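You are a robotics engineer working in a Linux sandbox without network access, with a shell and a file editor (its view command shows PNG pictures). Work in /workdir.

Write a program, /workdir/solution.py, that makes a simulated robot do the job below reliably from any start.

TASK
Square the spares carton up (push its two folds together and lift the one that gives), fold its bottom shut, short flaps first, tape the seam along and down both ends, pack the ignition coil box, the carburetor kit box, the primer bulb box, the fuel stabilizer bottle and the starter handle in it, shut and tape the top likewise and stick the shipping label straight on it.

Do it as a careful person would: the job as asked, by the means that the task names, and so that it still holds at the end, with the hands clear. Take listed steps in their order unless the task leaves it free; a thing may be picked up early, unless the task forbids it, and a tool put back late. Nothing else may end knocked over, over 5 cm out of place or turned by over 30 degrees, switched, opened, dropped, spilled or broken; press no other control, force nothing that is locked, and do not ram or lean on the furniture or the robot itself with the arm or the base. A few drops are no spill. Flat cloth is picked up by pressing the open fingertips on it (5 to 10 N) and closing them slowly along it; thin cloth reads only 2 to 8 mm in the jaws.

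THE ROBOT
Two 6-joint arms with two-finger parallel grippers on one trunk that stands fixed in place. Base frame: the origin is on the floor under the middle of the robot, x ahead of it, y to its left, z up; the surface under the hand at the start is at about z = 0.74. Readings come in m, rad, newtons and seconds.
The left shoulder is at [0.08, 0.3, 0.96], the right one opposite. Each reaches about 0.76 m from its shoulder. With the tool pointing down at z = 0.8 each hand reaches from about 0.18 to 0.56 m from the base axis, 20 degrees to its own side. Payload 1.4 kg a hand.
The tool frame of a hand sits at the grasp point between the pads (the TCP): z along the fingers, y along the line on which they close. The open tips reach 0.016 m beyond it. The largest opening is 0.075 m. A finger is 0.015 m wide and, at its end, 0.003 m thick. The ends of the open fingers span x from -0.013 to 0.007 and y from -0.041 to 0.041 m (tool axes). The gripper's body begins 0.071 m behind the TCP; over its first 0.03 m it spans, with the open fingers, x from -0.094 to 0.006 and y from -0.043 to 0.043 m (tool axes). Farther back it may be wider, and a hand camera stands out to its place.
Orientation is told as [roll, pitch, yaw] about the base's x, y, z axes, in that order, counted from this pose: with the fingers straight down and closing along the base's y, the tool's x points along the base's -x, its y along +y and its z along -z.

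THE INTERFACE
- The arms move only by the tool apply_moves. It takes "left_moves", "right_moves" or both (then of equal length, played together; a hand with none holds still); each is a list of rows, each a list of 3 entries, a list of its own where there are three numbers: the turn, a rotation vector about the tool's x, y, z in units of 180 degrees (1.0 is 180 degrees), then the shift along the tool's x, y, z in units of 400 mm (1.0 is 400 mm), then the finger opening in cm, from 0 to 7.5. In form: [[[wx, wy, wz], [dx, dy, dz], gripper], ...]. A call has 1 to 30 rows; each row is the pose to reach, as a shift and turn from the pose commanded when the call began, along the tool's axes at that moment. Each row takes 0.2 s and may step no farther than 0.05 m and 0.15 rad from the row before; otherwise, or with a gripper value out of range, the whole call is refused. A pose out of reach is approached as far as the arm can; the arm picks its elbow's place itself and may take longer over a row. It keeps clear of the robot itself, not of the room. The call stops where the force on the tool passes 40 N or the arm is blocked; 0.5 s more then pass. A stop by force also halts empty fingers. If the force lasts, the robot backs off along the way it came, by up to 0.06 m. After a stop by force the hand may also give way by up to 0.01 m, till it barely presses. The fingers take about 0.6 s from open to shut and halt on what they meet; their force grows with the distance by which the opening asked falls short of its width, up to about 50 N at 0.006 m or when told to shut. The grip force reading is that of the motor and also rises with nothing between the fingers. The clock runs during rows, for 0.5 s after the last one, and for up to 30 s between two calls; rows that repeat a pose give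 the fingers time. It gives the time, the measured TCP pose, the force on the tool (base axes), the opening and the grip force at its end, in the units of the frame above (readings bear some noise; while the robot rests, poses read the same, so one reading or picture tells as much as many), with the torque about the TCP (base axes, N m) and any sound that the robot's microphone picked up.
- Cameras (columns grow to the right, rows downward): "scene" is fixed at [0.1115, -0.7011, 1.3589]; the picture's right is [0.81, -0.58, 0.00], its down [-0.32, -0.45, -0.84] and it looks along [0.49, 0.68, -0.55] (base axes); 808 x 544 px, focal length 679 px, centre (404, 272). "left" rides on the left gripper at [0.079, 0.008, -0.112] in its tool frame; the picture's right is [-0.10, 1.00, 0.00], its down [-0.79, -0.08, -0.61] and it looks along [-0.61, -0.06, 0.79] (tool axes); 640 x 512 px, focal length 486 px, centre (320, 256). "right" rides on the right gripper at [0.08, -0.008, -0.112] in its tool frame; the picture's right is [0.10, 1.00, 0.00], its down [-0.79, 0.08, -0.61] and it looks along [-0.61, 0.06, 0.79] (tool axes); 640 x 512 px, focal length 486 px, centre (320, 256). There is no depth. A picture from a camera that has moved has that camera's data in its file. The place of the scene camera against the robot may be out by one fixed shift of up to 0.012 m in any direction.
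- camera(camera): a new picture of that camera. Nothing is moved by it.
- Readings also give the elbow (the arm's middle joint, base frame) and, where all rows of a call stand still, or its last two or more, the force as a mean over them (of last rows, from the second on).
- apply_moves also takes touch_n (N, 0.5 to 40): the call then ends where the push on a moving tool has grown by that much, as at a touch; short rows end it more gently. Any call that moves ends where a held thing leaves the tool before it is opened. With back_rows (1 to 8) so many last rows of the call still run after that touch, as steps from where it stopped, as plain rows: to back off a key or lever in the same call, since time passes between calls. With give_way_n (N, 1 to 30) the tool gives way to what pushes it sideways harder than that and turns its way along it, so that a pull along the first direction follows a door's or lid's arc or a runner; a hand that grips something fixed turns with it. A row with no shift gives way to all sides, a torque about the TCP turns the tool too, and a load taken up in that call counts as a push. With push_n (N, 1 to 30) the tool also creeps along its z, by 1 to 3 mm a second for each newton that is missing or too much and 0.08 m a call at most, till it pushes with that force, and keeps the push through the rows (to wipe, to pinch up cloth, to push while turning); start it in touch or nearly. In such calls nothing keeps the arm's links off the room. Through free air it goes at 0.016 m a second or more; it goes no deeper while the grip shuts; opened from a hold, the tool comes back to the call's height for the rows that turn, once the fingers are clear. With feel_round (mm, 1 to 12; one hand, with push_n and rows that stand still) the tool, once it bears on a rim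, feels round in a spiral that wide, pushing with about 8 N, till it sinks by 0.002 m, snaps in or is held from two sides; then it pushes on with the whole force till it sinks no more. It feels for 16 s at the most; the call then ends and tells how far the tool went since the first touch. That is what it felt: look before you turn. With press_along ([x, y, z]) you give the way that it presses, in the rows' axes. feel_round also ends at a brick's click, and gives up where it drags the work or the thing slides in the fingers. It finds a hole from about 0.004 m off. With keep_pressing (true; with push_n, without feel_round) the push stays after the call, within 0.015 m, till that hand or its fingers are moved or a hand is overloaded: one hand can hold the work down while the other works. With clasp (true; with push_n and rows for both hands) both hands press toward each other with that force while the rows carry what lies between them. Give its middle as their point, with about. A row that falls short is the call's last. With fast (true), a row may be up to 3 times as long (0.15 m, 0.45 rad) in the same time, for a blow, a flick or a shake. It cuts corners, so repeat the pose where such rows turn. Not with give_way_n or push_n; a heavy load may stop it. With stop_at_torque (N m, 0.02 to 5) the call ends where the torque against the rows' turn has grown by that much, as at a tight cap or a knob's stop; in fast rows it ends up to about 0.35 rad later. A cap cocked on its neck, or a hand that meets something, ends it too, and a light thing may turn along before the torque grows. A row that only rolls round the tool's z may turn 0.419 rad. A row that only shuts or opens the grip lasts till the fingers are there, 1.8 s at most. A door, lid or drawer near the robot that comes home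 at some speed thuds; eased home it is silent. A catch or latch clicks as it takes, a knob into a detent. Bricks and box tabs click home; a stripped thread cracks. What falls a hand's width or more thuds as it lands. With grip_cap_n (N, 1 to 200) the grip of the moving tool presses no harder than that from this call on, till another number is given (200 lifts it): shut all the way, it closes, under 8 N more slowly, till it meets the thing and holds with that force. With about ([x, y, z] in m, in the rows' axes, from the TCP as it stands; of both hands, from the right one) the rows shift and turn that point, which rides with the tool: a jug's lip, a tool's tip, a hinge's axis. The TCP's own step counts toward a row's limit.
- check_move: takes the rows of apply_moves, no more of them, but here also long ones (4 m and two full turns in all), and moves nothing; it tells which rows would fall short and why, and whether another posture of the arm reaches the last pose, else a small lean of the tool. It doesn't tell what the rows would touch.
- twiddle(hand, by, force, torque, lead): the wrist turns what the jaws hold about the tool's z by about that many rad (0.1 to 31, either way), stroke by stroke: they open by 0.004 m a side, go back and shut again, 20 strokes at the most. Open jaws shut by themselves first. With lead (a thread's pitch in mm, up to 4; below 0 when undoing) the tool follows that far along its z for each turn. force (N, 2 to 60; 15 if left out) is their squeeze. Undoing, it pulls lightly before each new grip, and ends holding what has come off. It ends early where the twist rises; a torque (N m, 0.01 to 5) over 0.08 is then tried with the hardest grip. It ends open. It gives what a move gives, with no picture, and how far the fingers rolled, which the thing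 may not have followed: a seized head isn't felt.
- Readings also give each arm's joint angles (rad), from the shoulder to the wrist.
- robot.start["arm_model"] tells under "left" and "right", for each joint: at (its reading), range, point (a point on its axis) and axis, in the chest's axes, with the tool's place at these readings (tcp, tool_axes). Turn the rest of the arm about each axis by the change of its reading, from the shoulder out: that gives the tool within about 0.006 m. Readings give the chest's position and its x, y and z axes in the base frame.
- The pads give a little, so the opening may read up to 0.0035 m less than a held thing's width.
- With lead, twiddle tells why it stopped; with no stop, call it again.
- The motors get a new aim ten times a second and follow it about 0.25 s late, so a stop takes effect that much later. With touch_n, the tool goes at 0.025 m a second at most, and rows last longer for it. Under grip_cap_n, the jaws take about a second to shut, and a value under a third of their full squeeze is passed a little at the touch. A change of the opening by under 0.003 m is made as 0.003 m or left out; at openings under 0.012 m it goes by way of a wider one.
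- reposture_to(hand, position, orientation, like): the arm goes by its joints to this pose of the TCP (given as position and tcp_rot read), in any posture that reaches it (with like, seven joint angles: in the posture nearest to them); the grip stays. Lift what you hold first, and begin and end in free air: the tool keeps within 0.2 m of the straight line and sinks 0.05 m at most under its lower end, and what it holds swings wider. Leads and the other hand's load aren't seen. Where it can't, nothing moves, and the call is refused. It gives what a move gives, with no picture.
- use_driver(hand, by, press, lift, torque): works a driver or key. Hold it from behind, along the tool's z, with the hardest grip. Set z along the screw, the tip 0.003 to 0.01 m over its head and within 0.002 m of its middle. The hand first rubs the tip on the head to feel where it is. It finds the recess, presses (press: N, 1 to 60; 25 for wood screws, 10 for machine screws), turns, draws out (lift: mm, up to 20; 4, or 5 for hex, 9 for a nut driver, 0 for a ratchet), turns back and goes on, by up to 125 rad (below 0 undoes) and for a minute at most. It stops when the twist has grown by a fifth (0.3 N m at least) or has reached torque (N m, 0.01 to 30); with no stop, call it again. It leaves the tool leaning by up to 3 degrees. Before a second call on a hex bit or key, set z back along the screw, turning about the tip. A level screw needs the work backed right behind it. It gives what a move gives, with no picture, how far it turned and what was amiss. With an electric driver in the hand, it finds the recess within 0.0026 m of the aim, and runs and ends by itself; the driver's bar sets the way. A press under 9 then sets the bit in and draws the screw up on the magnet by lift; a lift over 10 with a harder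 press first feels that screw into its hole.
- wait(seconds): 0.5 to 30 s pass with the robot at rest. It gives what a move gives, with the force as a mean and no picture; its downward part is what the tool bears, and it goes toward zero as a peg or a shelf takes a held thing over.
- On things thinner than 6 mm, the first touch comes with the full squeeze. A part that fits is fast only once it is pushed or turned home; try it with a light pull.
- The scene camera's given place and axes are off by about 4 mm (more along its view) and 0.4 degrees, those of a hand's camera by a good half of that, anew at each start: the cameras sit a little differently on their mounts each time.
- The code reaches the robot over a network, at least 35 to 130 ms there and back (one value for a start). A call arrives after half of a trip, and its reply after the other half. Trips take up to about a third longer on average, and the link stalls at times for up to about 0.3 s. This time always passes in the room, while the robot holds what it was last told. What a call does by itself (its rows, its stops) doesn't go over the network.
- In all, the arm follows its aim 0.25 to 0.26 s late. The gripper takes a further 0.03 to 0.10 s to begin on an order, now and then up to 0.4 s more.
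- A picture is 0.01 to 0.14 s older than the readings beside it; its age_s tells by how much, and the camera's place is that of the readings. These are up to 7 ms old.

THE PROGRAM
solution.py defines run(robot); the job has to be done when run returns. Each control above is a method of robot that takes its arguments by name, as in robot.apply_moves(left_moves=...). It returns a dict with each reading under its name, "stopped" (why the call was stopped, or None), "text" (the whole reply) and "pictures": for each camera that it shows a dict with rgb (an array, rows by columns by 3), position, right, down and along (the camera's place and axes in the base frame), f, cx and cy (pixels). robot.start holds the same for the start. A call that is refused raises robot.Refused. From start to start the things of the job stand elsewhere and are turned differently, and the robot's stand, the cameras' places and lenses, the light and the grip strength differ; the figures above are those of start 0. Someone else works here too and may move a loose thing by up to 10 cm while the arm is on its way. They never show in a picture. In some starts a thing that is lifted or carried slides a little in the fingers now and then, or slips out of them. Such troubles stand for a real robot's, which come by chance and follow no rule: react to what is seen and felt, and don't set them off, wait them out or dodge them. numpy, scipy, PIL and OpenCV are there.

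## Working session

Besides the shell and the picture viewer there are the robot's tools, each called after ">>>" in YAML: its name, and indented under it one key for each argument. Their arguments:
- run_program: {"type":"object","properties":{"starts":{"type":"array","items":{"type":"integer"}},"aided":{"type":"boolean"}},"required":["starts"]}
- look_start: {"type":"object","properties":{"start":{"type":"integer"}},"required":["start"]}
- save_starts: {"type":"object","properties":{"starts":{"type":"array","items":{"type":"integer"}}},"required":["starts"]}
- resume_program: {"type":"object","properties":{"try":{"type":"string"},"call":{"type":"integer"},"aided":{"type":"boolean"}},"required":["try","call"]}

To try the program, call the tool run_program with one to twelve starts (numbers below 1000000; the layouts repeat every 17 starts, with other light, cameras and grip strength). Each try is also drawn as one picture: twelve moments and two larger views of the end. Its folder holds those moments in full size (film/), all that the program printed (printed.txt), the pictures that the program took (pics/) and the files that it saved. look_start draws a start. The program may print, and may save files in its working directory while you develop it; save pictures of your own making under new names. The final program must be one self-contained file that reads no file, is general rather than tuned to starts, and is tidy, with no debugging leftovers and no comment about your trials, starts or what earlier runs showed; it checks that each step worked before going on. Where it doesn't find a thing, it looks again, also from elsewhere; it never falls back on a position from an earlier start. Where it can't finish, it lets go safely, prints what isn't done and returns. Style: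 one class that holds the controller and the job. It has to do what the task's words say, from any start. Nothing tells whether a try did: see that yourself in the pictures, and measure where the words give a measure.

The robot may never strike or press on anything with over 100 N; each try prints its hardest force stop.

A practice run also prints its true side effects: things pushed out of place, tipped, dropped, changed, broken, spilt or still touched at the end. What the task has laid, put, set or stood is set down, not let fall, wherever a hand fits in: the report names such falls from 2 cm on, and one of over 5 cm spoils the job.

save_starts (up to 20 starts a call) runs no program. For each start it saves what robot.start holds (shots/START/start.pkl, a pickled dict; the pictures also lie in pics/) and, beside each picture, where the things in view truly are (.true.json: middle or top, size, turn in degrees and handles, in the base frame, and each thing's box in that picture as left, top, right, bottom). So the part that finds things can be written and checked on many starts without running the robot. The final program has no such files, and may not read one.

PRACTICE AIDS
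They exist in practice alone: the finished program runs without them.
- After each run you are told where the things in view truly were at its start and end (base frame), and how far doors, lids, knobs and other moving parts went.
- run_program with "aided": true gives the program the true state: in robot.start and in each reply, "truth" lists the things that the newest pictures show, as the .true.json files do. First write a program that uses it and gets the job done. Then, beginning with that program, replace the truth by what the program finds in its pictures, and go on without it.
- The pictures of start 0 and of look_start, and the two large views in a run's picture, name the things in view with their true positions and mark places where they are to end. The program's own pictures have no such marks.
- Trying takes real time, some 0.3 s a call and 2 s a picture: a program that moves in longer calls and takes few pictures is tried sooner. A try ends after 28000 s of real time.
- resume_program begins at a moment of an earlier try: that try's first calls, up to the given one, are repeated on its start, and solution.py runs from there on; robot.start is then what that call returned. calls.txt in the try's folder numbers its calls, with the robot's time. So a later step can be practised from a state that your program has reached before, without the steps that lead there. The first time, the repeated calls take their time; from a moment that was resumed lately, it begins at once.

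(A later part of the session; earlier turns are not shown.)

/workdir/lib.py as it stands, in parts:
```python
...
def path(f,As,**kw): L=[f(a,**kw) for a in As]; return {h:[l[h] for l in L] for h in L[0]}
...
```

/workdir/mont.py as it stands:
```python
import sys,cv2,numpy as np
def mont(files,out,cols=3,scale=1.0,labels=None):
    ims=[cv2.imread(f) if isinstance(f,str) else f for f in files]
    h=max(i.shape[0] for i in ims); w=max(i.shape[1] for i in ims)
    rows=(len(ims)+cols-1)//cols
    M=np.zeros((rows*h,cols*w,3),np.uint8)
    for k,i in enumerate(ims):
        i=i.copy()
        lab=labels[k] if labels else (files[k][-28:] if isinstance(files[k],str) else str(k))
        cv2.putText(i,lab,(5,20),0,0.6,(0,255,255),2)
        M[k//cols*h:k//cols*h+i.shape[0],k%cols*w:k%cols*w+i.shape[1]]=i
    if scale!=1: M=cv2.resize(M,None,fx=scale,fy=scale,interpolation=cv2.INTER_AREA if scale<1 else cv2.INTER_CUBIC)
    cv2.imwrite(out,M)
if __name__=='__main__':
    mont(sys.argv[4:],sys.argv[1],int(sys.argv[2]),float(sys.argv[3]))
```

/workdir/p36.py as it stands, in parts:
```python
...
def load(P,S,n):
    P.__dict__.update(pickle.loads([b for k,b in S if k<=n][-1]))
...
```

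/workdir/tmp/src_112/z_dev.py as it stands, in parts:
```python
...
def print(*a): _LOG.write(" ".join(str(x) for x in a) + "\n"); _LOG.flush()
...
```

```bash
cd /workdir
cat src/f_arrange.py
```

```text
    # ------------------------------------------------------------ handling things

    def take(self, h, name, grasp):
        """Grips a thing from above and lifts it."""
        ware, expected = WARES[name], jaw_width(name, grasp)
        self.approach(h, name, (grasp[0] + 0.065 * self.things[name].axes[2], grasp[1]), min(7.5, 100 * expected + 2.5))
        p, R = gripping(self.things[name], grasp)
        self.move({h: [(p + 0.024 * UP, R)]}, speed=0.08)
        self.settle(h, within=0.002)
        self.move({h: [(p,)]}, speed=0.04, hold=1)
        self.settle(h, within=0.002, rounds=1)
        self.nudge(h, grip=0, hold=5, strict=False, grip_cap_n=ware.squeeze)
        print("   grip", name[:7], self.reading[h + "_width"], self.reading[h + "_grasp_force"])  #D
        thing, width = self.things[name], self.reading[h + "_width"]
        if not -0.006 < width - expected < 0.004:
            self.move({h: [(p, R), (p, R, min(7.5, 100 * width + 2.5))]}, speed=0.04, hold=3, strict=False)
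            self.astray, self.doubts[name] = (name, h), self.doubts[name] + 1
            if name in SPARES and min(abs(width - ware.size[1:])) < 0.003:
                self.things[name] = lying(name, thing.origin, levelled(thing) @ about(X, 90 * (thing.axes[2, 2] > 0.5)))
            raise RuntimeError(f"the {name} wasn't gripped as it should be")
        self.homes.setdefault(name, self.things.pop(name))
        self.doubts[name] = 0
        self.hold(h, name, grasp)
        self.nudge(h, 0.01 * UP, speed=0.03)
        self.nudge(h, 0.05 * UP, speed=0.08)
        self.see_held(h)

    def put(self, h, goal, rise=0.06):
        """Sets what a hand holds down from above."""
        hand, name = self.hand[h], self.hand[h].load
        self.travel(h, *gripping(altered(goal, origin=goal.origin + rise * UP), hand.grasp))
        self.see_held(h)
        if rise > 0.06:
            self.check_carton()
        p, R = gripping(goal, hand.grasp)
        for height, speed in ((rise, 0.08), (0.02, 0.08)):
            self.move({h: [(p + height * UP, R)]}, speed=speed)
            self.settle(h, within=0.002)
        self.move({h: [(p + 0.004 * UP,)]}, speed=0.04)
        hand.weight = 0.0
        self.move({h: [(p, R, None, -0.5 * UP)]}, speed=0.03, hold=1)
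        self.rep(h)  #D
        along = level(heading(R[:, 0]))
        self.nudge(h, along * ((p + R @ hand.contact - self.point(h)) @ along), speed=0.03, hold=1)
        self.rep(h)  #D
        opening, out = 100 * jaw_width(name, hand.grasp) + 0.9, 0.03 * unit(UP - R[:, 1] * R[2, 1] * (abs(R[2, 1]) > 0.5))
        self.hold(h)
        del self.homes[name]
        self.things[name] = lying(name, goal.origin, levelled(goal), lowest(body_of(name, goal)))
        self.nudge(h, grip=opening, push=ZERO, hold=3)
        self.move({h: [(p + out,)]}, speed=0.05)
        self.move({h: [(p + out + (rise - 0.03) * UP,)]})

    def plan_move(self, name, thing, goal, rise=0.06, leans=(0,)):
        """Which hand takes a spare to the goal, with which grasp, and how it lands there; None if neither can."""
        spare, plans = SPARES[name], []
        way, end, tilt, ahead, lean, pitch = np.array(list(product(
            (0, 180), (0, 180), (-40, -30, -20, -15, -10, -5, 0, 10, 20, 30, 40), np.unique(np.linspace(*spare.stretch, 5)),
            leans, (0, 7, -7) if len(leans) > 1 else (0,)))).T
        G = about(UP, way) @ about(Y, -tilt) @ about(X, 180)
        g = np.outer(ahead, X) + max(0.005, spare.size[2] - 0.019) * UP - G @ TIP
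        A = goal.axes @ about(X, lean) @ about(Y, pitch) @ about(UP, end)
        o = goal.origin + np.outer(np.abs(A[:, 2, :2]) @ spare.size[:2] / 2, UP)
        boxes, table = self.obstacles(name)[1:], FURNITURE[:1]
        flaps = [(centre, axes, half + 0.015) for centre, axes, half in panels(self.carton)[8:] if rise > 0.06]
        take, put = (thing.origin + g @ thing.axes.T, thing.axes @ G), (o + np.einsum("nij,nj->ni", A, g), A @ G)
        costs = 8 * abs(ahead - np.mean(spare.stretch)) + abs(lean) / 100 + abs(tilt) / 300 + abs(pitch) / 50
        for h in HANDS:
            slack = 0.01 * level(heading(thing.origin - COLUMN * vec(1, SIDE[h], 1)))
            stages = [(put[0] + height * UP, put[1], boxes, table) for height in (0, rise / 3, rise)]
            stages += [(take[0] + shift, take[1], boxes + flaps, table) for shift in (ZERO, 0.065 * UP + slack)]
            k, worth = self.best(h, stages, costs, 100 * spare.width + 0.5)
            if k is not None:
                plans.append(SimpleNamespace(hand=h, grasp=(g[k], G[k]), goal=make_thing(o[k], A[k]), rise=rise, worth=worth))
                print("   move plan", name[:7], h, way[k], end[k], tilt[k], ahead[k], lean[k], pitch[k], round(worth, 2))  #D
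        return max(plans, key=lambda plan: plan.worth, default=None)

    def transfer(self, name, plan):
        self.park(OTHER[plan.hand])
        self.take(plan.hand, name, plan.grasp)
        self.put(plan.hand, plan.goal, plan.rise)

    # ------------------------------------------------------------ making room

    def on_table(self, points):
        """How far inside the table's edge points lie."""
        centre, axes, half = self.table
        return (half[:2] - np.abs((points[..., :2] - centre[:2]) @ axes[:2, :2])).min(-1)

    def fixtures(self):
        """The things on the table that mustn't be pushed."""
        return self.obstacles("carton", *SPARES)[len(FURNITURE):]

    def choose_places(self):
        """Where the carton is to stand: across the robot for most work, and slanted for the long flaps and the tape."""
        def worth(place, usual):
            room = min(box_distance(place.origin, self.fixtures()).min() - 0.175, self.on_table(place.origin) - 0.09, 0)
            return 3 * room - norm(place.origin[:2] - usual)

        def taping_worth(place):
            p, R = zip(*gun_poses(GUN_GRASP, place), *gun_poses(GUN_GRASP, altered(place, origin=place.origin - FLAP * UP)))
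            ease = self.ease("right", np.array(p), np.array(R), 2.2, self.obstacles("carton", "tape gun", *SPARES)).min()
            return worth(place, (0.42, -0.02)) + 0.08 * min(ease, 0.6) - abs(heading(place.axes[:, 0]) - 150) / 1000

        places = [standing(make_carton(vec(x, y, 0), about(UP, 90)))
                  for x, y in product(np.arange(0.37, 0.46, 0.01), np.arange(-0.06, 0.09, 0.02))]
        self.across = max(places, key=lambda place: worth(place, (0.39, 0)))
        self.hold("right", "tape gun", GUN_GRASP)
        self.slanted = max((shifted(place, (0, 0, twist)) for place, twist in product(places, (48, 54, 60))), key=taping_worth)
        self.hold("right")
        print("   places", self.across.origin, self.slanted.origin, heading(self.slanted.axes[:, 0]))  #D

    def work_zone(self):
        """Where no spare should lie: round the places of the carton, and behind them."""
        return [(self.across.origin + 0.2 * X, np.eye(3), vec(0.2, 0.15, 1))] + [
            box for place in (self.across, self.slanted) for box in disc(place.origin, 0.19, 1)]

    def plan_drag(self, name, thing, half, changes, costs):
        """The best way to slide a thing of this half size by one of the changes (x, y, turn), as the changes along it."""
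        grid = np.array(list(product(*[np.linspace(-size, size, int(size / 0.015) + 2) for size in half[:2]], [0])))
        grid, shares = grid @ levelled(thing).T, np.linspace(0, 1, 13)[:, None]
        detours = np.r_[[ZERO], np.random.default_rng(0).normal(0, vec(0.05, 0.05, 15 * changes[:, 2].any()), (40, 3))]
        loose = self.obstacles(name, "tape gun", "label feeder", "leaflet")[len(FURNITURE):]
        found, least = None, np.inf
        for k in np.argsort(costs):
            if costs[k] < least:
                paths = shares * changes[k] + (1 - np.abs(2 * shares - 1)) * detours[:, None]
                middles = (thing.origin + paths) * vec(1, 1, 0) + (TABLE + 0.008) * UP
                points = middles[:, :, None] + (grid @ about(UP, -paths[..., 2].ravel())).reshape(*paths.shape[:2], -1, 3)
                hard = box_distance(points, self.fixtures()).min((2, 3))
                bumps = (box_distance(points, loose).min((1, 2)) < 0.008).sum(1)
                totals = (costs[k] + norm(detours / vec(0.3, 0.3, 150)) + 0.4 * bumps
                          + 200 * np.maximum(np.minimum(hard[0, 0] - 0.002 + 0.05 * shares.T, 0.02) - hard, 0).max(1)
                          + 100 * np.maximum(0.05 - self.on_table(middles)[:, 4:].min(1), 0))
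                if totals.min() < least:
                    found, least = paths[totals.argmin()], totals.min()
        print("   drag plan", name[:7], found[6], found[-1], round(least, 2))  #D
        return found

    def plan_press(self, name, thing, path, options, above=0.05):
        """The tool poses in which the hands press on a thing along its path, or None. An option is {hand: spot from its middle}.

        The fingers hold worst when their narrow, straight side faces down."""
        boxes, turns = self.obstacles(name), self.turns[self.turns[:, 2, 2] < -0.4]
        top = vec(*thing.origin[:2], TABLE + 2.5 * CARD) if name == "carton" else crown(name, thing)

        def poses(spot, change, R, rise=0.0):
            return touching(top + vec(*change[:2], rise) + about(UP, change[2]) @ spot, UP, R), R

        def stages_of(option, h):
            stages = []
            for change, rise in [(path[0], above), (path[-1], above)] + [(change, 0) for change in path[::3]]:
                spin = about(UP, change[2])
                body = moved(body_of(name, thing), top - spin @ top + vec(*change[:2], 0), spin)
                stages.append((*poses(option[h], change, turns, rise), boxes, body))
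            return stages, 1 + turns[:, 2, 2] + 2 * np.maximum(-turns[:, 2, 0] - 0.3, 0)

        found, _ = self.share(options, stages_of)
        print("   press", name[:7], found and {h: turns[k][:, 2].round(1) for h, k in found[1].items()}, round(_, 2))  #D
        return found and {h: [poses(found[0][h], change, turns[k]) for change in path] for h, k in found[1].items()}

    def drag(self, ways, rise, force):
        """Slides a thing over the table by pressing the fingertips on it; tells whether they have stayed on it."""
        self.move({h: [(way[0][0] + 0.01 * UP, way[0][1])] for h, way in ways.items()}, speed=0.06)
        self.settle(*ways, within=0.002)
        press, lack = dict.fromkeys(ways, force), dict.fromkeys(ways, 0.0)
        for _ in range(3):
            press = {h: press[h] + 0.6 * max(lack[h], 0) for h in ways}
            self.move({h: [ways[h][0], (None, None, None, -press[h] * UP)] for h in ways}, speed=0.04, hold=2, strict=False)
            self.rep(*ways)  #D
            lack = {h: force - self.reading[h + "_ft_force"][2] for h in ways}
            if max(lack.values()) < 0.5 * force:
                break
        self.move({h: [(*b, None, 0.3 * force * unit(b[0] - a[0]) - press[h] * UP) for a, b in zip(way, way[1:])]
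                   for h, way in ways.items()}, speed=0.05, hold=1, strict=False)
        self.rep(*ways)  #D
        stayed = all(self.pose(h)[0][2] > way[-1][0][2] - 0.014 for h, way in ways.items())
        self.move({h: [(*self.pose(h), None, ZERO), (self.pose(h)[0] + rise * UP,)] for h in ways}, speed=0.06)
        return stayed

    def drag_spare(self, name, path):
        old = self.things[name]
        options = [{h: -0.22 * SPARES[name].size[2] * unit(path[1])} for h in HANDS]
        ways = self.plan_press(name, old, path, options) or self.plan_press(name, old, path[:7], options)
        if not ways:
            raise RuntimeError(f"the {name} is out of reach")
        (h, way), = ways.items()
        self.park(OTHER[h])
        if self.doubts.pop(name, 0) > 1:
            self.travel(h, way[0][0] + 0.05 * UP, way[0][1], 0)
        else:
            self.approach(h, name, ((way[0][0] + 0.05 * UP - old.origin) @ old.axes, old.axes.T @ way[0][1]), 0)
        stayed = self.drag({h: [(p + self.things[name].origin - old.origin, R) for p, R in way]}, 0.05, 5)
        self.things[name] = shifted(old, path[len(way) - 1 if stayed else 2])
        self.see(name, h)

    def plan_toppling(self, name):
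        """How a spare that stands on a narrow side is gripped by its faces and set down leaning, so that it tips over."""
        thing, boxes, plans = self.things[name], self.obstacles(name)[1:], []
        top, middle = max(((c[2] + np.abs(R[2]) @ half, c) for c, R, half in body_of(name, thing)), key=lambda pair: pair[0])
        edge, free = np.cross(thing.axes[:, 2], UP), self.free_spots(name, middle, self.work_zone())[0][0]
        way, tilt = np.array(list(product((0, 180), range(-40, 41, 10)))).T
        R = frame(UP, edge) @ about(UP, way) @ about(Y, -tilt) @ about(X, 180)
        g, G = (vec(*middle[:2], top - 0.017) - R @ TIP - thing.origin) @ thing.axes, thing.axes.T @ R
        for h, spot, lean, twist in product(HANDS, (middle, free), (55, -55), (0, 45, -45)):
            goal = lying(name, spot, about(UP, twist) @ about(edge, lean) @ thing.axes)
            stages = [(at.origin + g @ at.axes.T + rise * UP, at.axes @ G, boxes, FURNITURE[:1])
                      for at, rise in product((thing, goal), (0, 0.065))]
            costs = abs(tilt) / 100 + 10 * max(0.08 - box_distance(spot, boxes).min(), 0)
            k, worth = self.best(h, stages, costs, 100 * SPARES[name].size[2] + 2)
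            if k is not None:
                plans.append(SimpleNamespace(hand=h, grasp=(g[k], G[k]), goal=goal, rise=0.06, worth=worth))
        return self.good_enough(plans)

    def free_spots(self, name, near, zone):
        """Handy places for a spare outside the zone, the best first: the place, its bearing from the arm and its cost."""
        side, reach, bearing = np.array(list(product((1, -1), np.arange(0.26, 0.57, 0.05), range(-60, 125, 7)))).T
        spots = np.c_[COLUMN[0] + reach * cos(bearing), side * (COLUMN[1] + reach * sin(bearing)), np.full(len(side), TABLE)]
        room = np.minimum(box_distance(spots, self.obstacles(name)[1:]).min(1), self.on_table(spots) + 0.015)
        costs = (norm(spots - near) + 10 * np.maximum(0.09 - room, 0) + 3 * np.maximum(abs(reach - 0.37) - 0.06, 0)
                 + 0.3 * (side < 0) + (norm(spots - near) < 0.03) + 9 * (room < 0.06))
        inside = box_distance(spots, zone).min(1) < 0.055
        costs = costs + inside * (1 + 2 * norm(spots - spots[np.argmin(costs + 9 * inside)]))
        free = [k for k in np.argsort(costs) if room[k] > 0.06]
        if not free:
            raise RuntimeError(f"there is no room for the {name}")
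        return spots[free], (side * bearing)[free], costs[free]

    def bring(self, name, zone, packing=False):
        """Lays a spare flat, or moves it to a handy place outside the zone: carries it where it can be gripped, else drags it.

        One that can't be made out may lean on something; pressed on and dragged, it comes to lie flat."""
        def carries():
            for (spot, bearing), twist in product(zip(spots[:8], bearings), (0, 45, -45, 90)):
                goal = make_thing(spot, about(UP, bearing + twist))
                plan = self.plan_move(name, thing, goal)
                if plan:
                    onward = self.plan_stowing(name, goal) if packing else plan
                    yield altered(plan, worth=min(plan.worth, max(onward.worth + 0.5 if onward else 0, 0.01)))

        thing, plain = self.things[name], self.doubts[name] < 2
        flat = thing.axes[2, 2] > 0.5
        if not flat and not plain:
            thing = self.things[name] = lying(name, crown(name, thing), np.eye(3))
        spots, bearings, costs = self.free_spots(name, thing.origin, zone)
        at_hand = plain and flat and self.plan_move(name, thing, thing)
        if plain and not flat and (plan := self.plan_toppling(name)):
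            self.transfer(name, plan)
            self.see(name, plan.hand)
        elif at_hand and (plan := self.good_enough(carries(), 0.8)) and plan.worth > 0:
            self.transfer(name, plan)
        else:
            shifts = (spots - thing.origin) * vec(1, 1, 0)
            costs = 3 * costs + 60 * np.maximum(norm(shifts) - 0.25, 0)
            self.drag_spare(name, self.plan_drag(name, thing, SPARES[name].size / 2, shifts, costs))

    def plan_sliding(self, carton, patience, above):
        """The path on which the flat carton goes to where both hands get at its folds, and where the hands may press on it."""
        goals = np.array([(*carton.origin[:2], heading(carton.axes[:, 0])),
                          *product(np.arange(0.33, 0.46, 0.03), np.arange(-0.06, 0.13, 0.03), range(-125, -54, 10))])
        changes, costs = wrap(goals - goals[0]), np.abs(wrap(goals - vec(0.38, 0, -85))) @ vec(10, 6, 0.02)
        awkward = np.interp([self.square_worth(shifted(carton, change)) for change in changes], (-3, 0, 0.6), (30, 2, 0))
        path = self.plan_drag("carton", carton, FLAT, changes, costs - (norm(changes) == 0) / patience + awkward)
        options = [{h: 0.09 * SIDE[h] * level(90 + twist - path[-1][2] / 2) for h in HANDS} for twist in (0, 25, -25)]
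        if not path.any() or self.plan_press("carton", carton, path, options, above):
            return path, options
        return self.plan_drag("carton", carton, FLAT, changes[1:] * vec(1, 1, 0), costs[1:]), [{h: ZERO} for h in HANDS]

    def clear(self, zone):
        """Takes all spares out of a zone."""
        def distance(name):
            thing, spare = self.things[name], SPARES[name]
            return box_distance(thing.origin + spare.balls[:, :3] @ thing.axes.T, zone).min() - spare.size[2] / 2

        for _ in range(12):
            inside = [name for name in SPARES if distance(name) < 0]
            print("   astray", inside)  #D
            if not inside:
                return
            self.bring(min(inside, key=lambda name: norm(self.things[name].origin - COLUMN)), zone)
        raise RuntimeError("the work place couldn't be cleared")

    def arrange(self):
        """Clears the work place of spares, and slides the flat carton there."""
        for slides in range(5):
            flat, rise = opened(self.carton, 2.0), 0.04 + WIDTH * sin(self.carton.skew)
            path, options = self.plan_sliding(flat, 1 / (1 + slides), rise)
            zone = [(c.origin, levelled(c), FLAT + 0.01) for c in (shifted(flat, change) for change in path)]
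            origin, axes, _ = zone[-1]
            squaring = [(origin - 0.025 * axes[:, 0], axes, FLAT + vec(0.03, 0.01, 0)),
                        (origin - FLAT[0] * axes[:, 0], axes, vec(0.1, 0.07, 1))]
            self.clear(zone[2:] * bool(path.any()) + squaring + self.work_zone())
            if not path.any():
                return
            ways = self.plan_press("carton", flat, path, options, rise)
            if ways:
                self.reach({h: [(way[0][0] + rise * UP, way[0][1], 0)] for h, way in ways.items()})
                self.drag(ways, rise, 7)
                self.carton, self.maybe = shifted(self.carton, path[-1]), [shifted(flat, path[-1]), self.carton]
                self.see_carton()
        raise RuntimeError("the flat carton couldn't be slid to the work place")
```

```bash
cd /workdir && ls runs/112_start131 runs/112_start131/film; ls runs/112_start131/pics | wc -l; awk '{print $1,$2,$4}' runs/112_start131/calls.txt | sed -n 1,260p | tr '\n' ';' | cut -c1-5000; cat p80.py
```

```text
runs/112_start131:
calls.txt
film
film.png
pics
printed.txt
solution.py

runs/112_start131/film:
00_0s.png
01_312s.png
02_878s.png
03_1108s.png
04_1245s.png
05_1403s.png
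06_1562s.png
07_1639s.png
08_1710s.png
09_1789s.png
10_1908s.png
11_1960s.png
610
1 2.9 apply_moves;2 9.0 apply_moves;3 9.2 camera;4 13.1 apply_moves;5 13.2 camera;6 15.5 apply_moves;7 15.6 camera;8 18.9 apply_moves;9 19.0 camera;10 21.3 apply_moves;11 21.4 camera;12 23.7 apply_moves;13 23.8 camera;14 25.9 apply_moves;15 26.0 camera;16 32.0 apply_moves;17 33.0 apply_moves;18 36.7 apply_moves;19 36.8 camera;20 39.1 apply_moves;21 39.2 camera;22 42.5 apply_moves;23 42.6 camera;24 44.9 apply_moves;25 45.0 camera;26 47.3 apply_moves;27 47.4 camera;28 49.5 apply_moves;29 49.6 camera;30 55.3 apply_moves;31 56.3 apply_moves;32 61.5 apply_moves;33 61.6 camera;34 69.1 apply_moves;35 69.2 camera;36 80.1 apply_moves;37 80.2 camera;38 84.1 apply_moves;39 88.8 apply_moves;40 88.9 camera;41 96.2 apply_moves;42 96.3 camera;43 98.8 apply_moves;44 99.0 camera;45 101.6 apply_moves;46 134.2 apply_moves;47 134.3 camera;48 137.4 apply_moves;49 137.5 camera;50 142.8 apply_moves;51 142.9 camera;52 145.7 apply_moves;53 145.8 camera;54 150.4 apply_moves;55 150.5 camera;56 154.0 apply_moves;57 154.2 camera;58 160.1 apply_moves;59 161.3 apply_moves;60 161.4 camera;61 165.3 apply_moves;62 168.6 apply_moves;63 168.7 camera;64 172.4 apply_moves;65 172.6 camera;66 177.5 apply_moves;67 177.7 camera;68 180.4 apply_moves;69 180.5 camera;70 185.8 apply_moves;71 185.9 camera;72 191.5 apply_moves;73 193.9 apply_moves;74 194.1 camera;75 198.5 apply_moves;76 209.8 apply_moves;77 212.2 apply_moves;78 212.3 camera;79 213.6 apply_moves;80 214.7 apply_moves;81 215.7 apply_moves;82 217.3 apply_moves;83 218.3 apply_moves;84 221.9 apply_moves;85 223.0 apply_moves;86 224.4 apply_moves;87 224.5 camera;88 228.4 apply_moves;89 228.5 camera;90 229.4 apply_moves;91 230.6 apply_moves;92 231.7 apply_moves;93 233.1 apply_moves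;94 234.1 apply_moves;95 235.4 apply_moves;96 236.4 apply_moves;97 237.4 apply_moves;98 238.8 apply_moves;99 240.2 apply_moves;100 241.4 apply_moves;101 242.8 apply_moves;102 245.0 apply_moves;103 245.2 camera;104 246.5 apply_moves;105 248.5 apply_moves;106 249.9 apply_moves;107 253.2 apply_moves;108 255.4 apply_moves;109 257.4 apply_moves;110 257.6 camera;111 257.7 camera;112 259.3 apply_moves;113 261.6 apply_moves;114 261.7 camera;115 262.9 apply_moves;116 264.0 apply_moves;117 265.0 apply_moves;118 267.0 apply_moves;119 268.4 apply_moves;120 269.9 apply_moves;121 273.1 apply_moves;122 275.5 apply_moves;123 277.6 apply_moves;124 277.7 camera;125 277.9 camera;126 279.5 apply_moves;127 281.5 apply_moves;128 281.6 camera;129 282.9 apply_moves;130 285.0 apply_moves;131 286.4 apply_moves;132 289.6 apply_moves;133 291.9 apply_moves;134 293.9 apply_moves;135 294.1 camera;136 294.2 camera;137 295.8 apply_moves;138 297.8 apply_moves;139 297.9 camera;140 299.2 apply_moves;141 301.2 apply_moves;142 302.7 apply_moves;143 304.1 apply_moves;144 307.3 apply_moves;145 309.8 apply_moves;146 311.8 apply_moves;147 312.0 camera;148 312.1 camera;149 313.8 apply_moves;150 315.8 apply_moves;151 315.9 camera;152 317.2 apply_moves;153 318.2 apply_moves;154 319.3 apply_moves;155 320.3 apply_moves;156 322.3 apply_moves;157 324.0 apply_moves;158 327.2 apply_moves;159 329.6 apply_moves;160 331.7 apply_moves;161 331.8 camera;162 331.9 camera;163 333.5 apply_moves;164 335.6 apply_moves;165 335.7 camera;166 337.0 apply_moves;167 339.0 apply_moves;168 340.6 apply_moves;169 343.9 apply_moves;170 346.3 apply_moves;171 348.4 apply_moves;172 348.5 camera;173 348.7 camera;174 350.2 apply_moves;175 352.2 apply_moves;176 352.4 camera;177 353.8 apply_moves;178 355.8 apply_moves;179 359.0 apply_moves;180 361.3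 apply_moves;181 363.3 apply_moves;182 363.4 camera;183 363.6 camera;184 365.1 apply_moves;185 367.1 apply_moves;186 367.2 camera;187 368.5 apply_moves;188 369.6 apply_moves;189 370.6 apply_moves;190 371.6 apply_moves;191 373.8 apply_moves;192 375.4 apply_moves;193 377.0 apply_moves;194 380.3 apply_moves;195 382.9 apply_moves;196 385.0 apply_moves;197 385.1 camera;198 385.2 camera;199 386.7 apply_moves;200 388.8 apply_moves;201 388.9 camera;202 390.2 apply_moves;203 392.2 apply_moves;204 393.6 apply_moves;205 395.0 apply_moves;206 398.3 apply_moves;207 400.7 apply_moves;208 402.8 apply_moves;209 402.9 camera;210 403.0 camera;211 404.5 apply_moves;212 406.6 apply_moves;213 406.7 camera;214 408.0 apply_moves;215 409.0 apply_moves;216 410.0 apply_moves;217 412.1 apply_moves;218 413.7 apply_moves;219 415.1 apply_moves;220 418.3 apply_moves;221 420.9 apply_moves;222 423.0 apply_moves;223 423.1 camera;224 423.3 camera;225 424.8 apply_moves;226 426.8 apply_moves;227 426.9 camera;228 428.2 apply_moves;229 429.3 apply_moves;230 430.3 apply_moves;231 431.3 apply_moves;232 433.3 apply_moves;233 435.0 apply_moves;234 436.6 apply_moves;235 439.8 apply_moves;236 442.4 apply_moves;237 444.5 apply_moves;238 444.6 camera;239 444.8 camera;240 445.7 apply_moves;241 447.3 apply_moves;242 449.0 apply_moves;243 450.9 apply_moves;244 451.0 camera;245 454.0 apply_moves;246 454.1 camera;247 454.3 camera;248 462.8 apply_moves;249 465.8 apply_moves;250 465.9 camera;251 467.2 apply
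import sys,glob,cv2,numpy as np,os,json
from mont import mont
d,cam,lo,hi=sys.argv[1],sys.argv[2],int(sys.argv[3]),int(sys.argv[4])
fs=sorted(glob.glob(f'runs/{d}/pics/*{cam}.png'),key=lambda f:int(os.path.basename(f).split('_')[0]))
fs=[f for f in fs if lo<=int(os.path.basename(f).split('_')[0])<=hi and json.load(open(f[:-3]+'json'))['position'][2]<float(sys.argv[5])]
print(len(fs))
ims=[cv2.resize(cv2.imread(f)[:400,70:570],None,fx=.4,fy=.4,interpolation=cv2.INTER_AREA) for f in fs]
mont(ims,'v/a.png',9,1.0,[os.path.basename(f).split('_')[0] for f in fs])
```

View /workdir/runs/112_start131/film.png

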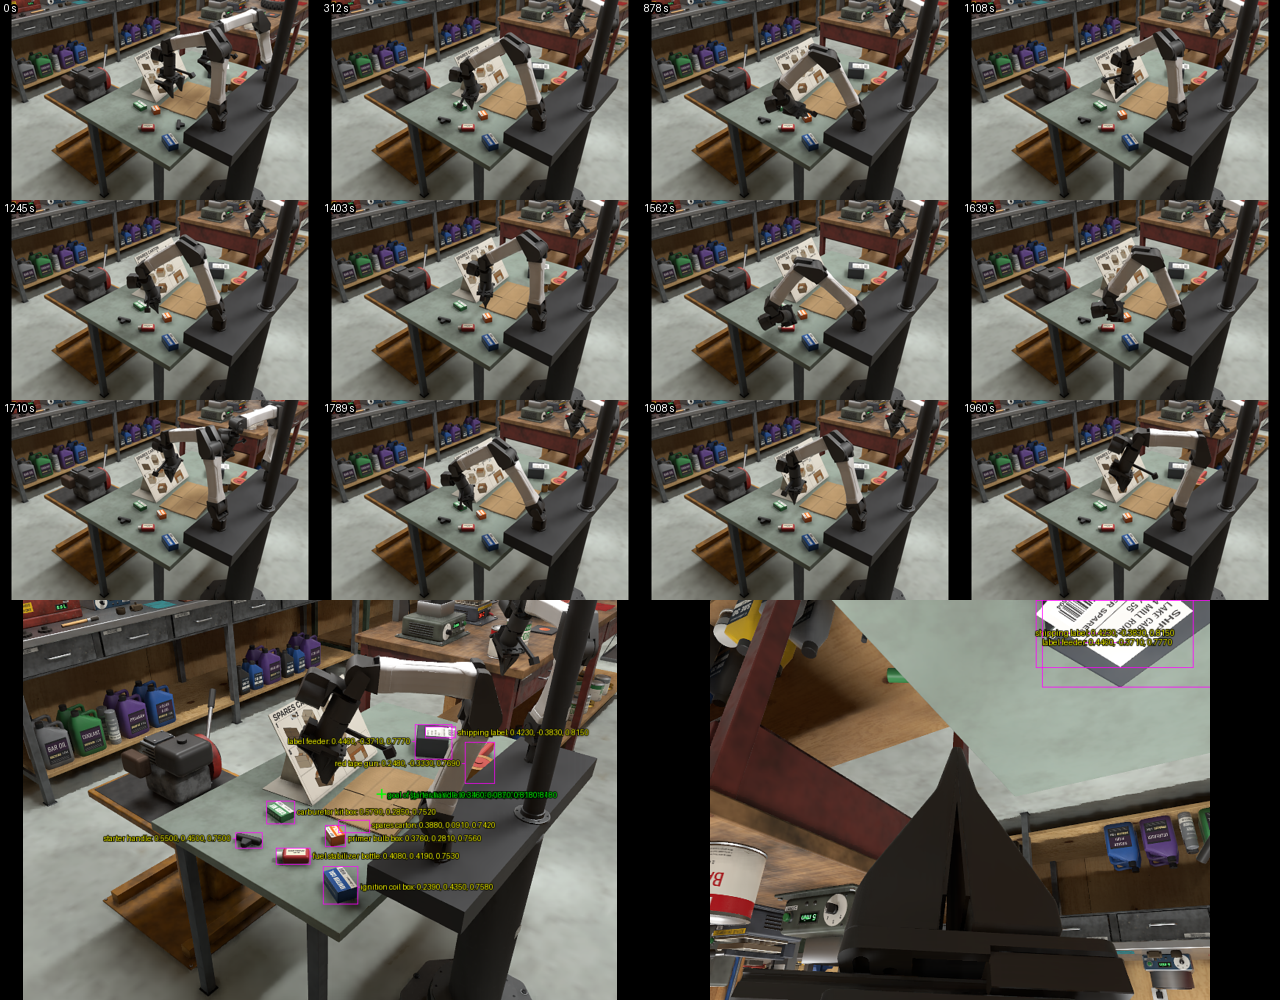

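```bash
cd /workdir && python3 - <<'E'
import glob,cv2,os,json
from mont import mont
d='runs/112_start131'
fs=sorted(glob.glob(d+'/pics/*left.png'),key=lambda f:int(os.path.basename(f).split('_')[0]))
fs=[f for f in fs if 60<=int(os.path.basename(f).split('_')[0])<=190]
print([os.path.basename(f).split('_')[0] for f in fs])
fs=fs[:24]
mont([cv2.imread(f)[:420] for f in fs],'v/a.png',6,0.42,[os.path.basename(f).split('_')[0] for f in fs])
for f in fs: print(os.path.basename(f),[round(x,3) for x in json.load(open(f[:-3]+'json'))['position']])
E
cat src/e_look.py
```

```text
['061', '063', '066', '068', '071', '073', '077', '099', '109', '111', '126', '134', '138', '149', '153', '161', '165', '174', '178', '189']
061_left.png [0.36, 0.12, 0.986]
063_left.png [0.19, 0.22, 0.904]
066_left.png [0.334, 0.23, 0.883]
068_left.png [0.22, 0.184, 0.974]
071_left.png [0.465, 0.478, 0.88]
073_left.png [0.313, 0.586, 0.915]
077_left.png [0.043, 0.479, 0.912]
099_left.png [0.214, 0.246, 0.95]
109_left.png [0.219, 0.248, 0.94]
111_left.png [0.542, 0.521, 0.961]
126_left.png [0.502, 0.332, 0.956]
134_left.png [0.321, 0.499, 0.946]
138_left.png [0.398, 0.352, 0.957]
149_left.png [0.37, 0.496, 0.944]
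153_left.png [0.445, 0.351, 0.955]
161_left.png [0.319, 0.5, 0.944]
165_left.png [0.389, 0.353, 0.955]
174_left.png [0.371, 0.496, 0.949]
178_left.png [0.438, 0.352, 0.956]
189_left.png [0.32, 0.5, 0.944]

    # ------------------------------------------------------------ seeing

    def photo(self, source, held=True):
        """Takes a picture; the arms are left out of it, and so is what they hold unless held is False."""
        shot = self.robot.camera(camera=source)["pictures"][source]
        picture = SimpleNamespace(source=source, focal=shot["f"], centre=vec(shot["cx"], shot["cy"]), told=camera_pose(shot))
        if source in HANDS:
            arm, (eye, axes) = self.arm[source], picture.told
            R = axes @ arm.mount[1].T
            q = inverse(arm, eye - R @ arm.mount[0], R)[0]
            picture.q = q[0] + FLEX * (own_weight(arm, q) + self.load_torques(source, q, self.hand[source].push))[0]
        self.place_cameras([picture])
        cover = []
        for h, hand in self.hand.items():
            carried = np.r_[hand_balls(SIDE[h], 100 * self.reading[h + "_width"]), hand.held[:None if held else 0]]
            centres, radii = arm_balls(self.arm[h], self.posture(h), carried)
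            cover += list(centres[0][:, None] + (radii + (0.006 if h == source else 0.015))[:, None, None] * unit(CUBE))
        hidden = shadow(picture, cover)
        hidden[410:] |= source in HANDS
        picture.image = develop(shot["rgb"], hidden)
        if self.tints:
            balance(picture, self.tints[source])
        self.keep(picture, shot, cover)  #D
        return picture

    def photos(self, **options):
        return [self.photo(source, **options) for source in ("scene", *HANDS)]

    def place_cameras(self, pictures):
        """Gives pictures the places from which they were truly taken."""
        for picture in pictures:
            if picture.source == "scene":
                picture.eye, picture.axes = picture.told[0] + self.scene_error[:3], picture.told[1] @ turn(self.scene_error[3:])
        for h, arm in self.arm.items():
            own = [picture for picture in pictures if picture.source == h]
            if own:
                p, R, _, _ = forward(arm, np.array([picture.q for picture in own]) + arm.error[:6])
                eyes = p + arm.error[6:9] + R @ (arm.mount[0] + arm.error[9:12])
                for picture, eye, axes in zip(own, eyes, R @ arm.mount[1] @ turn(arm.error[12:])):
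                    picture.eye, picture.axes = eye, axes

    def view(self, h, target, distance, unlike=(), facing=ZERO, held=True, above=11):
        """Takes a hand, with its fingers shut, to look at a spot, and gives its picture in a list (empty if it can't).

        The arm's posture is as little like those of the pictures given as can be, or else near the present one.
        Where the spot is on a face, facing is its normal. It shows so many degrees above the picture's middle."""
        arm, hand, boxes = self.arm[h], self.hand[h], self.obstacles()
        backs = np.array([level(a) * cos(b) + UP * sin(b) for a, b in product(range(0, 360, 15), range(30, 79, 12))])
        R = np.array([frame(-back, np.cross(back, UP)) for back in backs])[:, None] @ about(UP, np.arange(0, 360, 20))
        R = R.reshape(-1, 3, 3) @ (arm.mount[1] @ about(X, above)).T
        eyes = np.repeat(target + distance * backs, 18, 0)
        p = eyes - R @ arm.mount[0]
        q, others = self.solve(h, p, R)[0], [picture.q for picture in unlike if picture.source == h]
        costs = -0.5 * np.min([norm((q - other) * vec(1.5, 1, 1, 1, 1, 0.6)) for other in others], 0) if others else 0
        costs = costs + 0.08 * np.abs(q - hand.q).sum(1) + 2 * np.maximum(0.1 - SIDE[h] * (p - target)[:, 1], 0)
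        hidden = blocked(eyes, eyes + 0.6 * (target - eyes), self.obstacles("unknown"), 1)
        costs = costs + 2 * hidden - 2 * np.repeat(backs @ facing, 18)
        for _ in range(3):
            k, _ = self.best(h, [(p, R, boxes, (), self.balls(OTHER[h]))], costs, 0)
            if k is None:
                break
            if self.route(h, q[k], 0) is not None:
                self.travel(h, p[k], R[k], 0)
                return [self.photo(h, held)]
            costs = costs + 9 * (norm(q - q[k]) < 0.6)
        print("   no view", h, target)  #D
        return []

    def scan(self, bearings, reaches):
        """Pictures of the table round both arms."""
        pictures = []
        for h in HANDS:
            for bearing, reach in product(bearings, reaches):
                pictures += self.view(h, COLUMN * vec(1, SIDE[h], 1) + reach * level(SIDE[h] * bearing) + TABLE * UP, 0.52)
            self.park(h)
        return pictures

    def match(self, name, thing, pictures, reaches=FAR, spread=(*POSE_SPREAD, 1e-5)):
        """The thing as it best fits the pictures near where it is thought to be, and how well it fits, from 0 to 1.

        The spread tells how far off its x, y, turn and height may be. The gun's handle and roll must both fit,
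        since either alone looks the same when it is turned."""
        def changed(values):
            new = shifted(thing, values)
            if name != "carton":
                return altered(new, origin=new.origin + values[3] * UP)
            return altered(standing(new, skew=new.skew + values[3]), flaps=new.flaps + values[4:].reshape(2, 4))

        if name == "carton":
            loose = [1e-3 if end in thing.taped else 12 if (2 * end - 1) * thing.axes[2, 2] > 0.5 else 1 for end in (BOTTOM, TOP)]
            spread = (*POSE_SPREAD, 1 if thing.taped else 8, *np.repeat(loose, 4))
        spread, others = np.array(spread), self.obstacles(name, "unknown")
        values, share, seen = fit(lambda trial: parts_of(name, changed(trial)), 0 * spread, spread, pictures, reaches, others)
        for part in parts_of(name, changed(values)) * (name == "tape gun"):
            _, own, points = fit(lambda _: [part], (), (), pictures, (), others)
            share = min(share, 0.25 + own * min(1, points / 20))
        return altered(changed(values), seen=seen), share * min(1, seen / 30)

    def seek(self, name, thing, pictures, reach):
        """The likeliest poses of a thing within reach of where it was."""
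        face = thing.axes @ SHAPES[name][0][1] if name == "leaflet" else np.eye(3)
        bearings = np.arange(-60, 61, 10) if name == "carton" and reach < 0.5 else np.arange(0, 360, 10)
        others = self.obstacles(name, "unknown")[1:]
        changes = search(parts_of(name, thing), thing.origin, face, pictures, others, reach, bearings, self.on_table, self.random)
        return [shifted(thing, change) for change in changes]

    def find(self, name, guesses, pictures, reach=0.2):
        """The best match to one of the guesses, or, where none is good, to what lies within reach of them."""
        def better(old, new):
            """A match that is tried later has to be clearly better, and for the carton not just by showing less of it."""
            old_worth, new_worth = ((2 * share - 1) * thing.seen for thing, share in (old, new))
            return new if new[1] > old[1] + 0.02 and (name != "carton" or new_worth > old_worth) else old

        def likeliest():
            return reduce(better, found)

        found = [self.match(name, guess, pictures) for guess in guesses if reach < 0.5]
        for guess in guesses:
            if not found or likeliest()[1] < (0.8 if name == "carton" else 0.7):
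                found += [self.match(name, pose, pictures, (0.08, 0.05) * (name == "leaflet") + FAR)
                          for pose in self.seek(name, guess, pictures, reach)]
        found += [self.match(name, twin, pictures) for twin in twins(name, likeliest()[0])]
        self.judge(name, found)  #D
        return likeliest()

    def calibrate(self, pictures, reaches):
        """Fits the errors of the arms and cameras to the pictures of the things that are known; tells how well they fit."""
        things = {name: thing for name, thing in self.things.items() if name in LOOKS} | {"carton": self.carton}

        def placed(values):
            return {name: shifted(thing, change) for (name, thing), change in zip(things.items(), values[36:].reshape(-1, 3))}

        def build(values):
            self.arm["left"].error, self.arm["right"].error, self.scene_error = np.split(values[:36], [15, 30])
            self.place_cameras(pictures)
            return [part for name, thing in placed(values).items() for part in parts_of(name, thing)]

        now = np.r_[self.arm["left"].error, self.arm["right"].error, self.scene_error, np.zeros(3 * len(things))]
        spread = np.r_[ARM_SPREAD, ARM_SPREAD, SCENE_SPREAD, np.tile(POSE_SPREAD, len(things))]
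        values, share, _ = fit(build, now, spread, pictures, reaches, FURNITURE)
        self.things.update(placed(values))
        self.carton = self.things.pop("carton")
        for h in HANDS:
            self.hand[h].q = self.posture(h)
        print("   calibrated", len(pictures), round(share, 2))  #D
        return share

    def slot_depth(self, carton, pictures):
        """How much darker the flat carton is where the slots between the flaps of its upper layer should be."""
        middle, along, _, half = walls(carton)
        spots = middle[3] - along[3] * half[3] + np.outer(np.r_[0.056:0.115:0.006, -0.056:-0.115:-0.006], carton.axes[:, 2])
        spots = spots[:, None] + np.outer(np.linspace(-0.012, 0.012, 17), along[0])
        values = np.concatenate([sample(picture.image, project(picture, spots)[0]) for picture in pictures])
        light = values[values[..., 3].min(1) == 255, :, 2]
        return np.sum(np.median(light, 1) - light.min(1))

    def learn_tints(self, pictures):
        """Takes each camera's tint from the table round the flat carton."""
        spots = (self.carton.origin + self.random.uniform(-0.27, 0.27, (3000, 3))) * vec(1, 1, 0) + TABLE * UP
        spots = spots[np.abs(box_distance(spots, panels(self.carton)).min(1) - 0.04) < 0.025]
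        self.tints = {source: table_tint([picture for picture in pictures if picture.source == source], spots)
                      for source in ("scene", *HANDS)}
        for picture in pictures:
            balance(picture, self.tints[picture.source])

    def find_flat_carton(self, pictures):
        """Finds the flat carton and, from it, roughly the errors of the arms and cameras; adds to the pictures."""
        self.carton = self.seek("carton", flat_carton(0.3, 0, 0), pictures, 0.7)[0]
        for h in HANDS:
            for _ in range(3):
                pictures += self.view(h, self.carton.origin, 0.48, pictures)
            self.park(h)
        self.calibrate(pictures, (0.05, 0.04) + FAR)
        self.carton = max((shifted(self.carton, (0, 0, a)) for a in (0, 180)), key=lambda c: self.slot_depth(c, pictures))
        if self.calibrate(pictures, FAR) < 0.65:
            raise RuntimeError("the flat carton wasn't seen well")
        self.learn_tints(pictures)

    def find_table(self, pictures):
        """Fits the table's top, from the leaflet that stands near its back edge."""
        leaflet = self.things["leaflet"]
        guess = altered(leaflet, origin=leaflet.origin - 0.195 * leaflet.axes[:, 1])

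        def top(change):
            return [(shifted(guess, change).origin, shifted(guess, change).axes, vec(0.6, 0.345, 0.0005))]

        change = fit(lambda trial: [(top(trial), "bare")], ZERO, vec(0.04, 0.04, 8), pictures,
                     (0.12, 0.08, 0.05, 0.03, 0.02), self.obstacles()[1:])[0]
        print("   table", change)  #D
        self.table = top(change)[0]

    def survey(self):
        """Finds all things, and from them the errors of the arms and cameras. The hands stay high till all is known."""
        self.things, self.carton, self.tints = {"unknown": make_thing(ZERO, np.eye(3))}, None, {}
        for h in HANDS:
            self.park(h)
        pictures = [self.photo("scene")]
        for scan in SCANS:
            pictures += self.scan(*scan)
            if self.carton is None:
                self.find_flat_carton(pictures)
            for least in (0.5, 0.38):
                for name in [name for name in ON_TABLE if name not in self.things]:
                    thing, share = self.find(name, [make_thing(vec(0.3, 0, TABLE), np.eye(3))], pictures, 0.7)
                    if share > (least if name == "leaflet" or scan == SCANS[-1] else 0.5):
                        self.things[name] = thing
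                self.calibrate(pictures, FAR)
            missing = [name for name in ON_TABLE if name not in self.things]
            if not missing:
                break
        else:
            raise RuntimeError("not found: " + ", ".join(missing))
        del self.things["unknown"]
        self.find_table(pictures)
        for h, names in (("left", list(SPARES)[:3]), ("right", ("tape gun", "label feeder"))):
            for distance in (0.26, 0.33, 0.26, 0.33):
                pictures += self.view(h, self.carton.origin, distance, pictures)
            for name in names:
                pictures += self.view(h, self.things[name].origin, 0.26, pictures)
            self.park(h)
        self.calibrate(pictures, NEAR)
        if self.match("carton", self.carton, pictures, ())[1] < 0.7:
            raise RuntimeError("the carton has moved while it was being looked at")

    def see_carton(self):
        """Looks where the carton is, in which of its possible states, and at what lies round it; gives the pictures."""
        pictures = []
        for tips in ((), (), (90, 180, 270)):
            for h in HANDS:
                if not self.hand[h].load:
                    pictures += self.view(h, self.carton.origin, 0.44, pictures)
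            pictures.append(self.photo("scene"))
            tipped = [standing(self.carton, axes=self.carton.axes @ about(X, tip)) for tip in tips if self.carton.skew > 75]
            carton, share = self.find("carton", [self.carton, *self.maybe, *tipped], pictures)
            if share > 0.55:
                self.carton, self.maybe = carton, []
                break
        else:
            raise RuntimeError("the carton isn't seen as it should be")
        for name, thing in self.things.items():
            there, share = self.match(name, thing, pictures, ())
            if there.seen > 25 and share < 0.25 and not self.packed(name):
                there, share = self.find(name, [thing], pictures)
                self.things[name] = there if share > 0.7 and norm(there.origin - thing.origin) < 0.13 else thing
        return pictures

    def check_carton(self):
        """Makes sure, just before it is touched, that the carton is still where it was."""
        pictures = self.photos()
        if any(self.match("carton", self.carton, pictures, reaches)[1] < least for reaches, least in (((), 0.3), (NEAR, 0.4))):
            carton, share = self.find("carton", [self.carton], pictures)
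            if share > 0.5 and np.ptp([walls(carton)[0], walls(self.carton)[0]], axis=0).max() > 0.012:
                self.carton = carton
                raise RuntimeError("the carton has been moved")

    def see_near(self, name, h, guess, enough=0.5):
        """The thing as it lies near a guess, on whichever of its sides, or None; looks from as many places as it takes."""
        guesses, pictures, likely = [lying(name, guess.origin, axes) for axes in (guess.axes, *RESTS[name])], [], guess
        for distance, count, least in ((0.3, 1, 0.7), (0.42, 4, 0.85), (0.3, 4, enough)):
            pictures += self.view(h, vec(*likely.origin[:2], TABLE), distance, pictures) + [self.photo("scene")]
            thing, share = self.find(name, guesses[:count], pictures)
            if share > least - 0.02 * self.failures and self.on_table(thing.origin) > -0.02:
                return thing
            likely = thing if share > 0.35 and count > 1 else guess
        return None

    def see(self, name, h):
        """Looks where a thing lies: near where it was, else all over the table."""
        thing, pictures = self.see_near(name, h, self.things[name]), []
        for scan in SCANS:
            if thing is None:
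                pictures += self.scan(*scan)
                likely, share = self.find(name, [lying(name, vec(0.3, 0), axes) for axes in RESTS[name]], pictures, 0.7)
                thing = self.see_near(name, HANDS[int(likely.origin[1] < 0)], likely, 0.7) if share > 0.3 else None
        if thing is None:
            raise RuntimeError(f"the {name} isn't to be seen")
        self.things[name] = thing
        return thing

    def approach(self, h, name, grasp, grip):
        """Takes a hand to a pose that is given in a thing's axes, and makes sure from there where the thing lies."""
        old = self.things[name]
        self.travel(h, *gripping(old, grasp), grip)
        pictures, spread = [self.photo(h)], (0.008, 0.008, 8, 0.006)
        (thing, share), *others = [self.match(name, pose, pictures, spread=spread) for pose in [old] + twins(name, old)]
        print("   approach", name[:7], self.off(name, old), "->", self.off(name, thing), "dz %.0f" % (1e3 * (thing.origin[2] - TABLE)), round(share, 2), thing.seen, [round(o[1], 2) for o in others])  #D
        if share > max([0.6] + [other - 0.15 for _, other in others]) and apart(thing, old) < 0.015:
            self.things[name] = thing
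            return
        self.doubts[name] += 1
        if apart(self.see(name, h), old) > 0.015:
            raise RuntimeError(f"the {name} wasn't where it had been")
        self.travel(h, *gripping(self.things[name], grasp), grip)

    def see_held(self, h):
        """Looks how far a spare sits off its planned place between the fingers."""
        name, (place, axes) = self.hand[h].load, self.hand[h].grasp

        def grasp(change):
            return place + axes @ vec(change[0], 0, change[1]), axes @ about(Y, change[2])

        if name in SPARES:
            change, share, _ = fit(lambda trial: parts_of(name, self.held_thing(h, grasp(trial))), ZERO, vec(0.008, 0.005, 6),
                                   [self.photo(h, held=False)], NEAR, FURNITURE)
            print("   held", name[:7], f"#{self.n}", change, round(share, 2))  #D
            if share > 0.8:
                self.hold(h, name, grasp(0.7 * change[0] * X))
```

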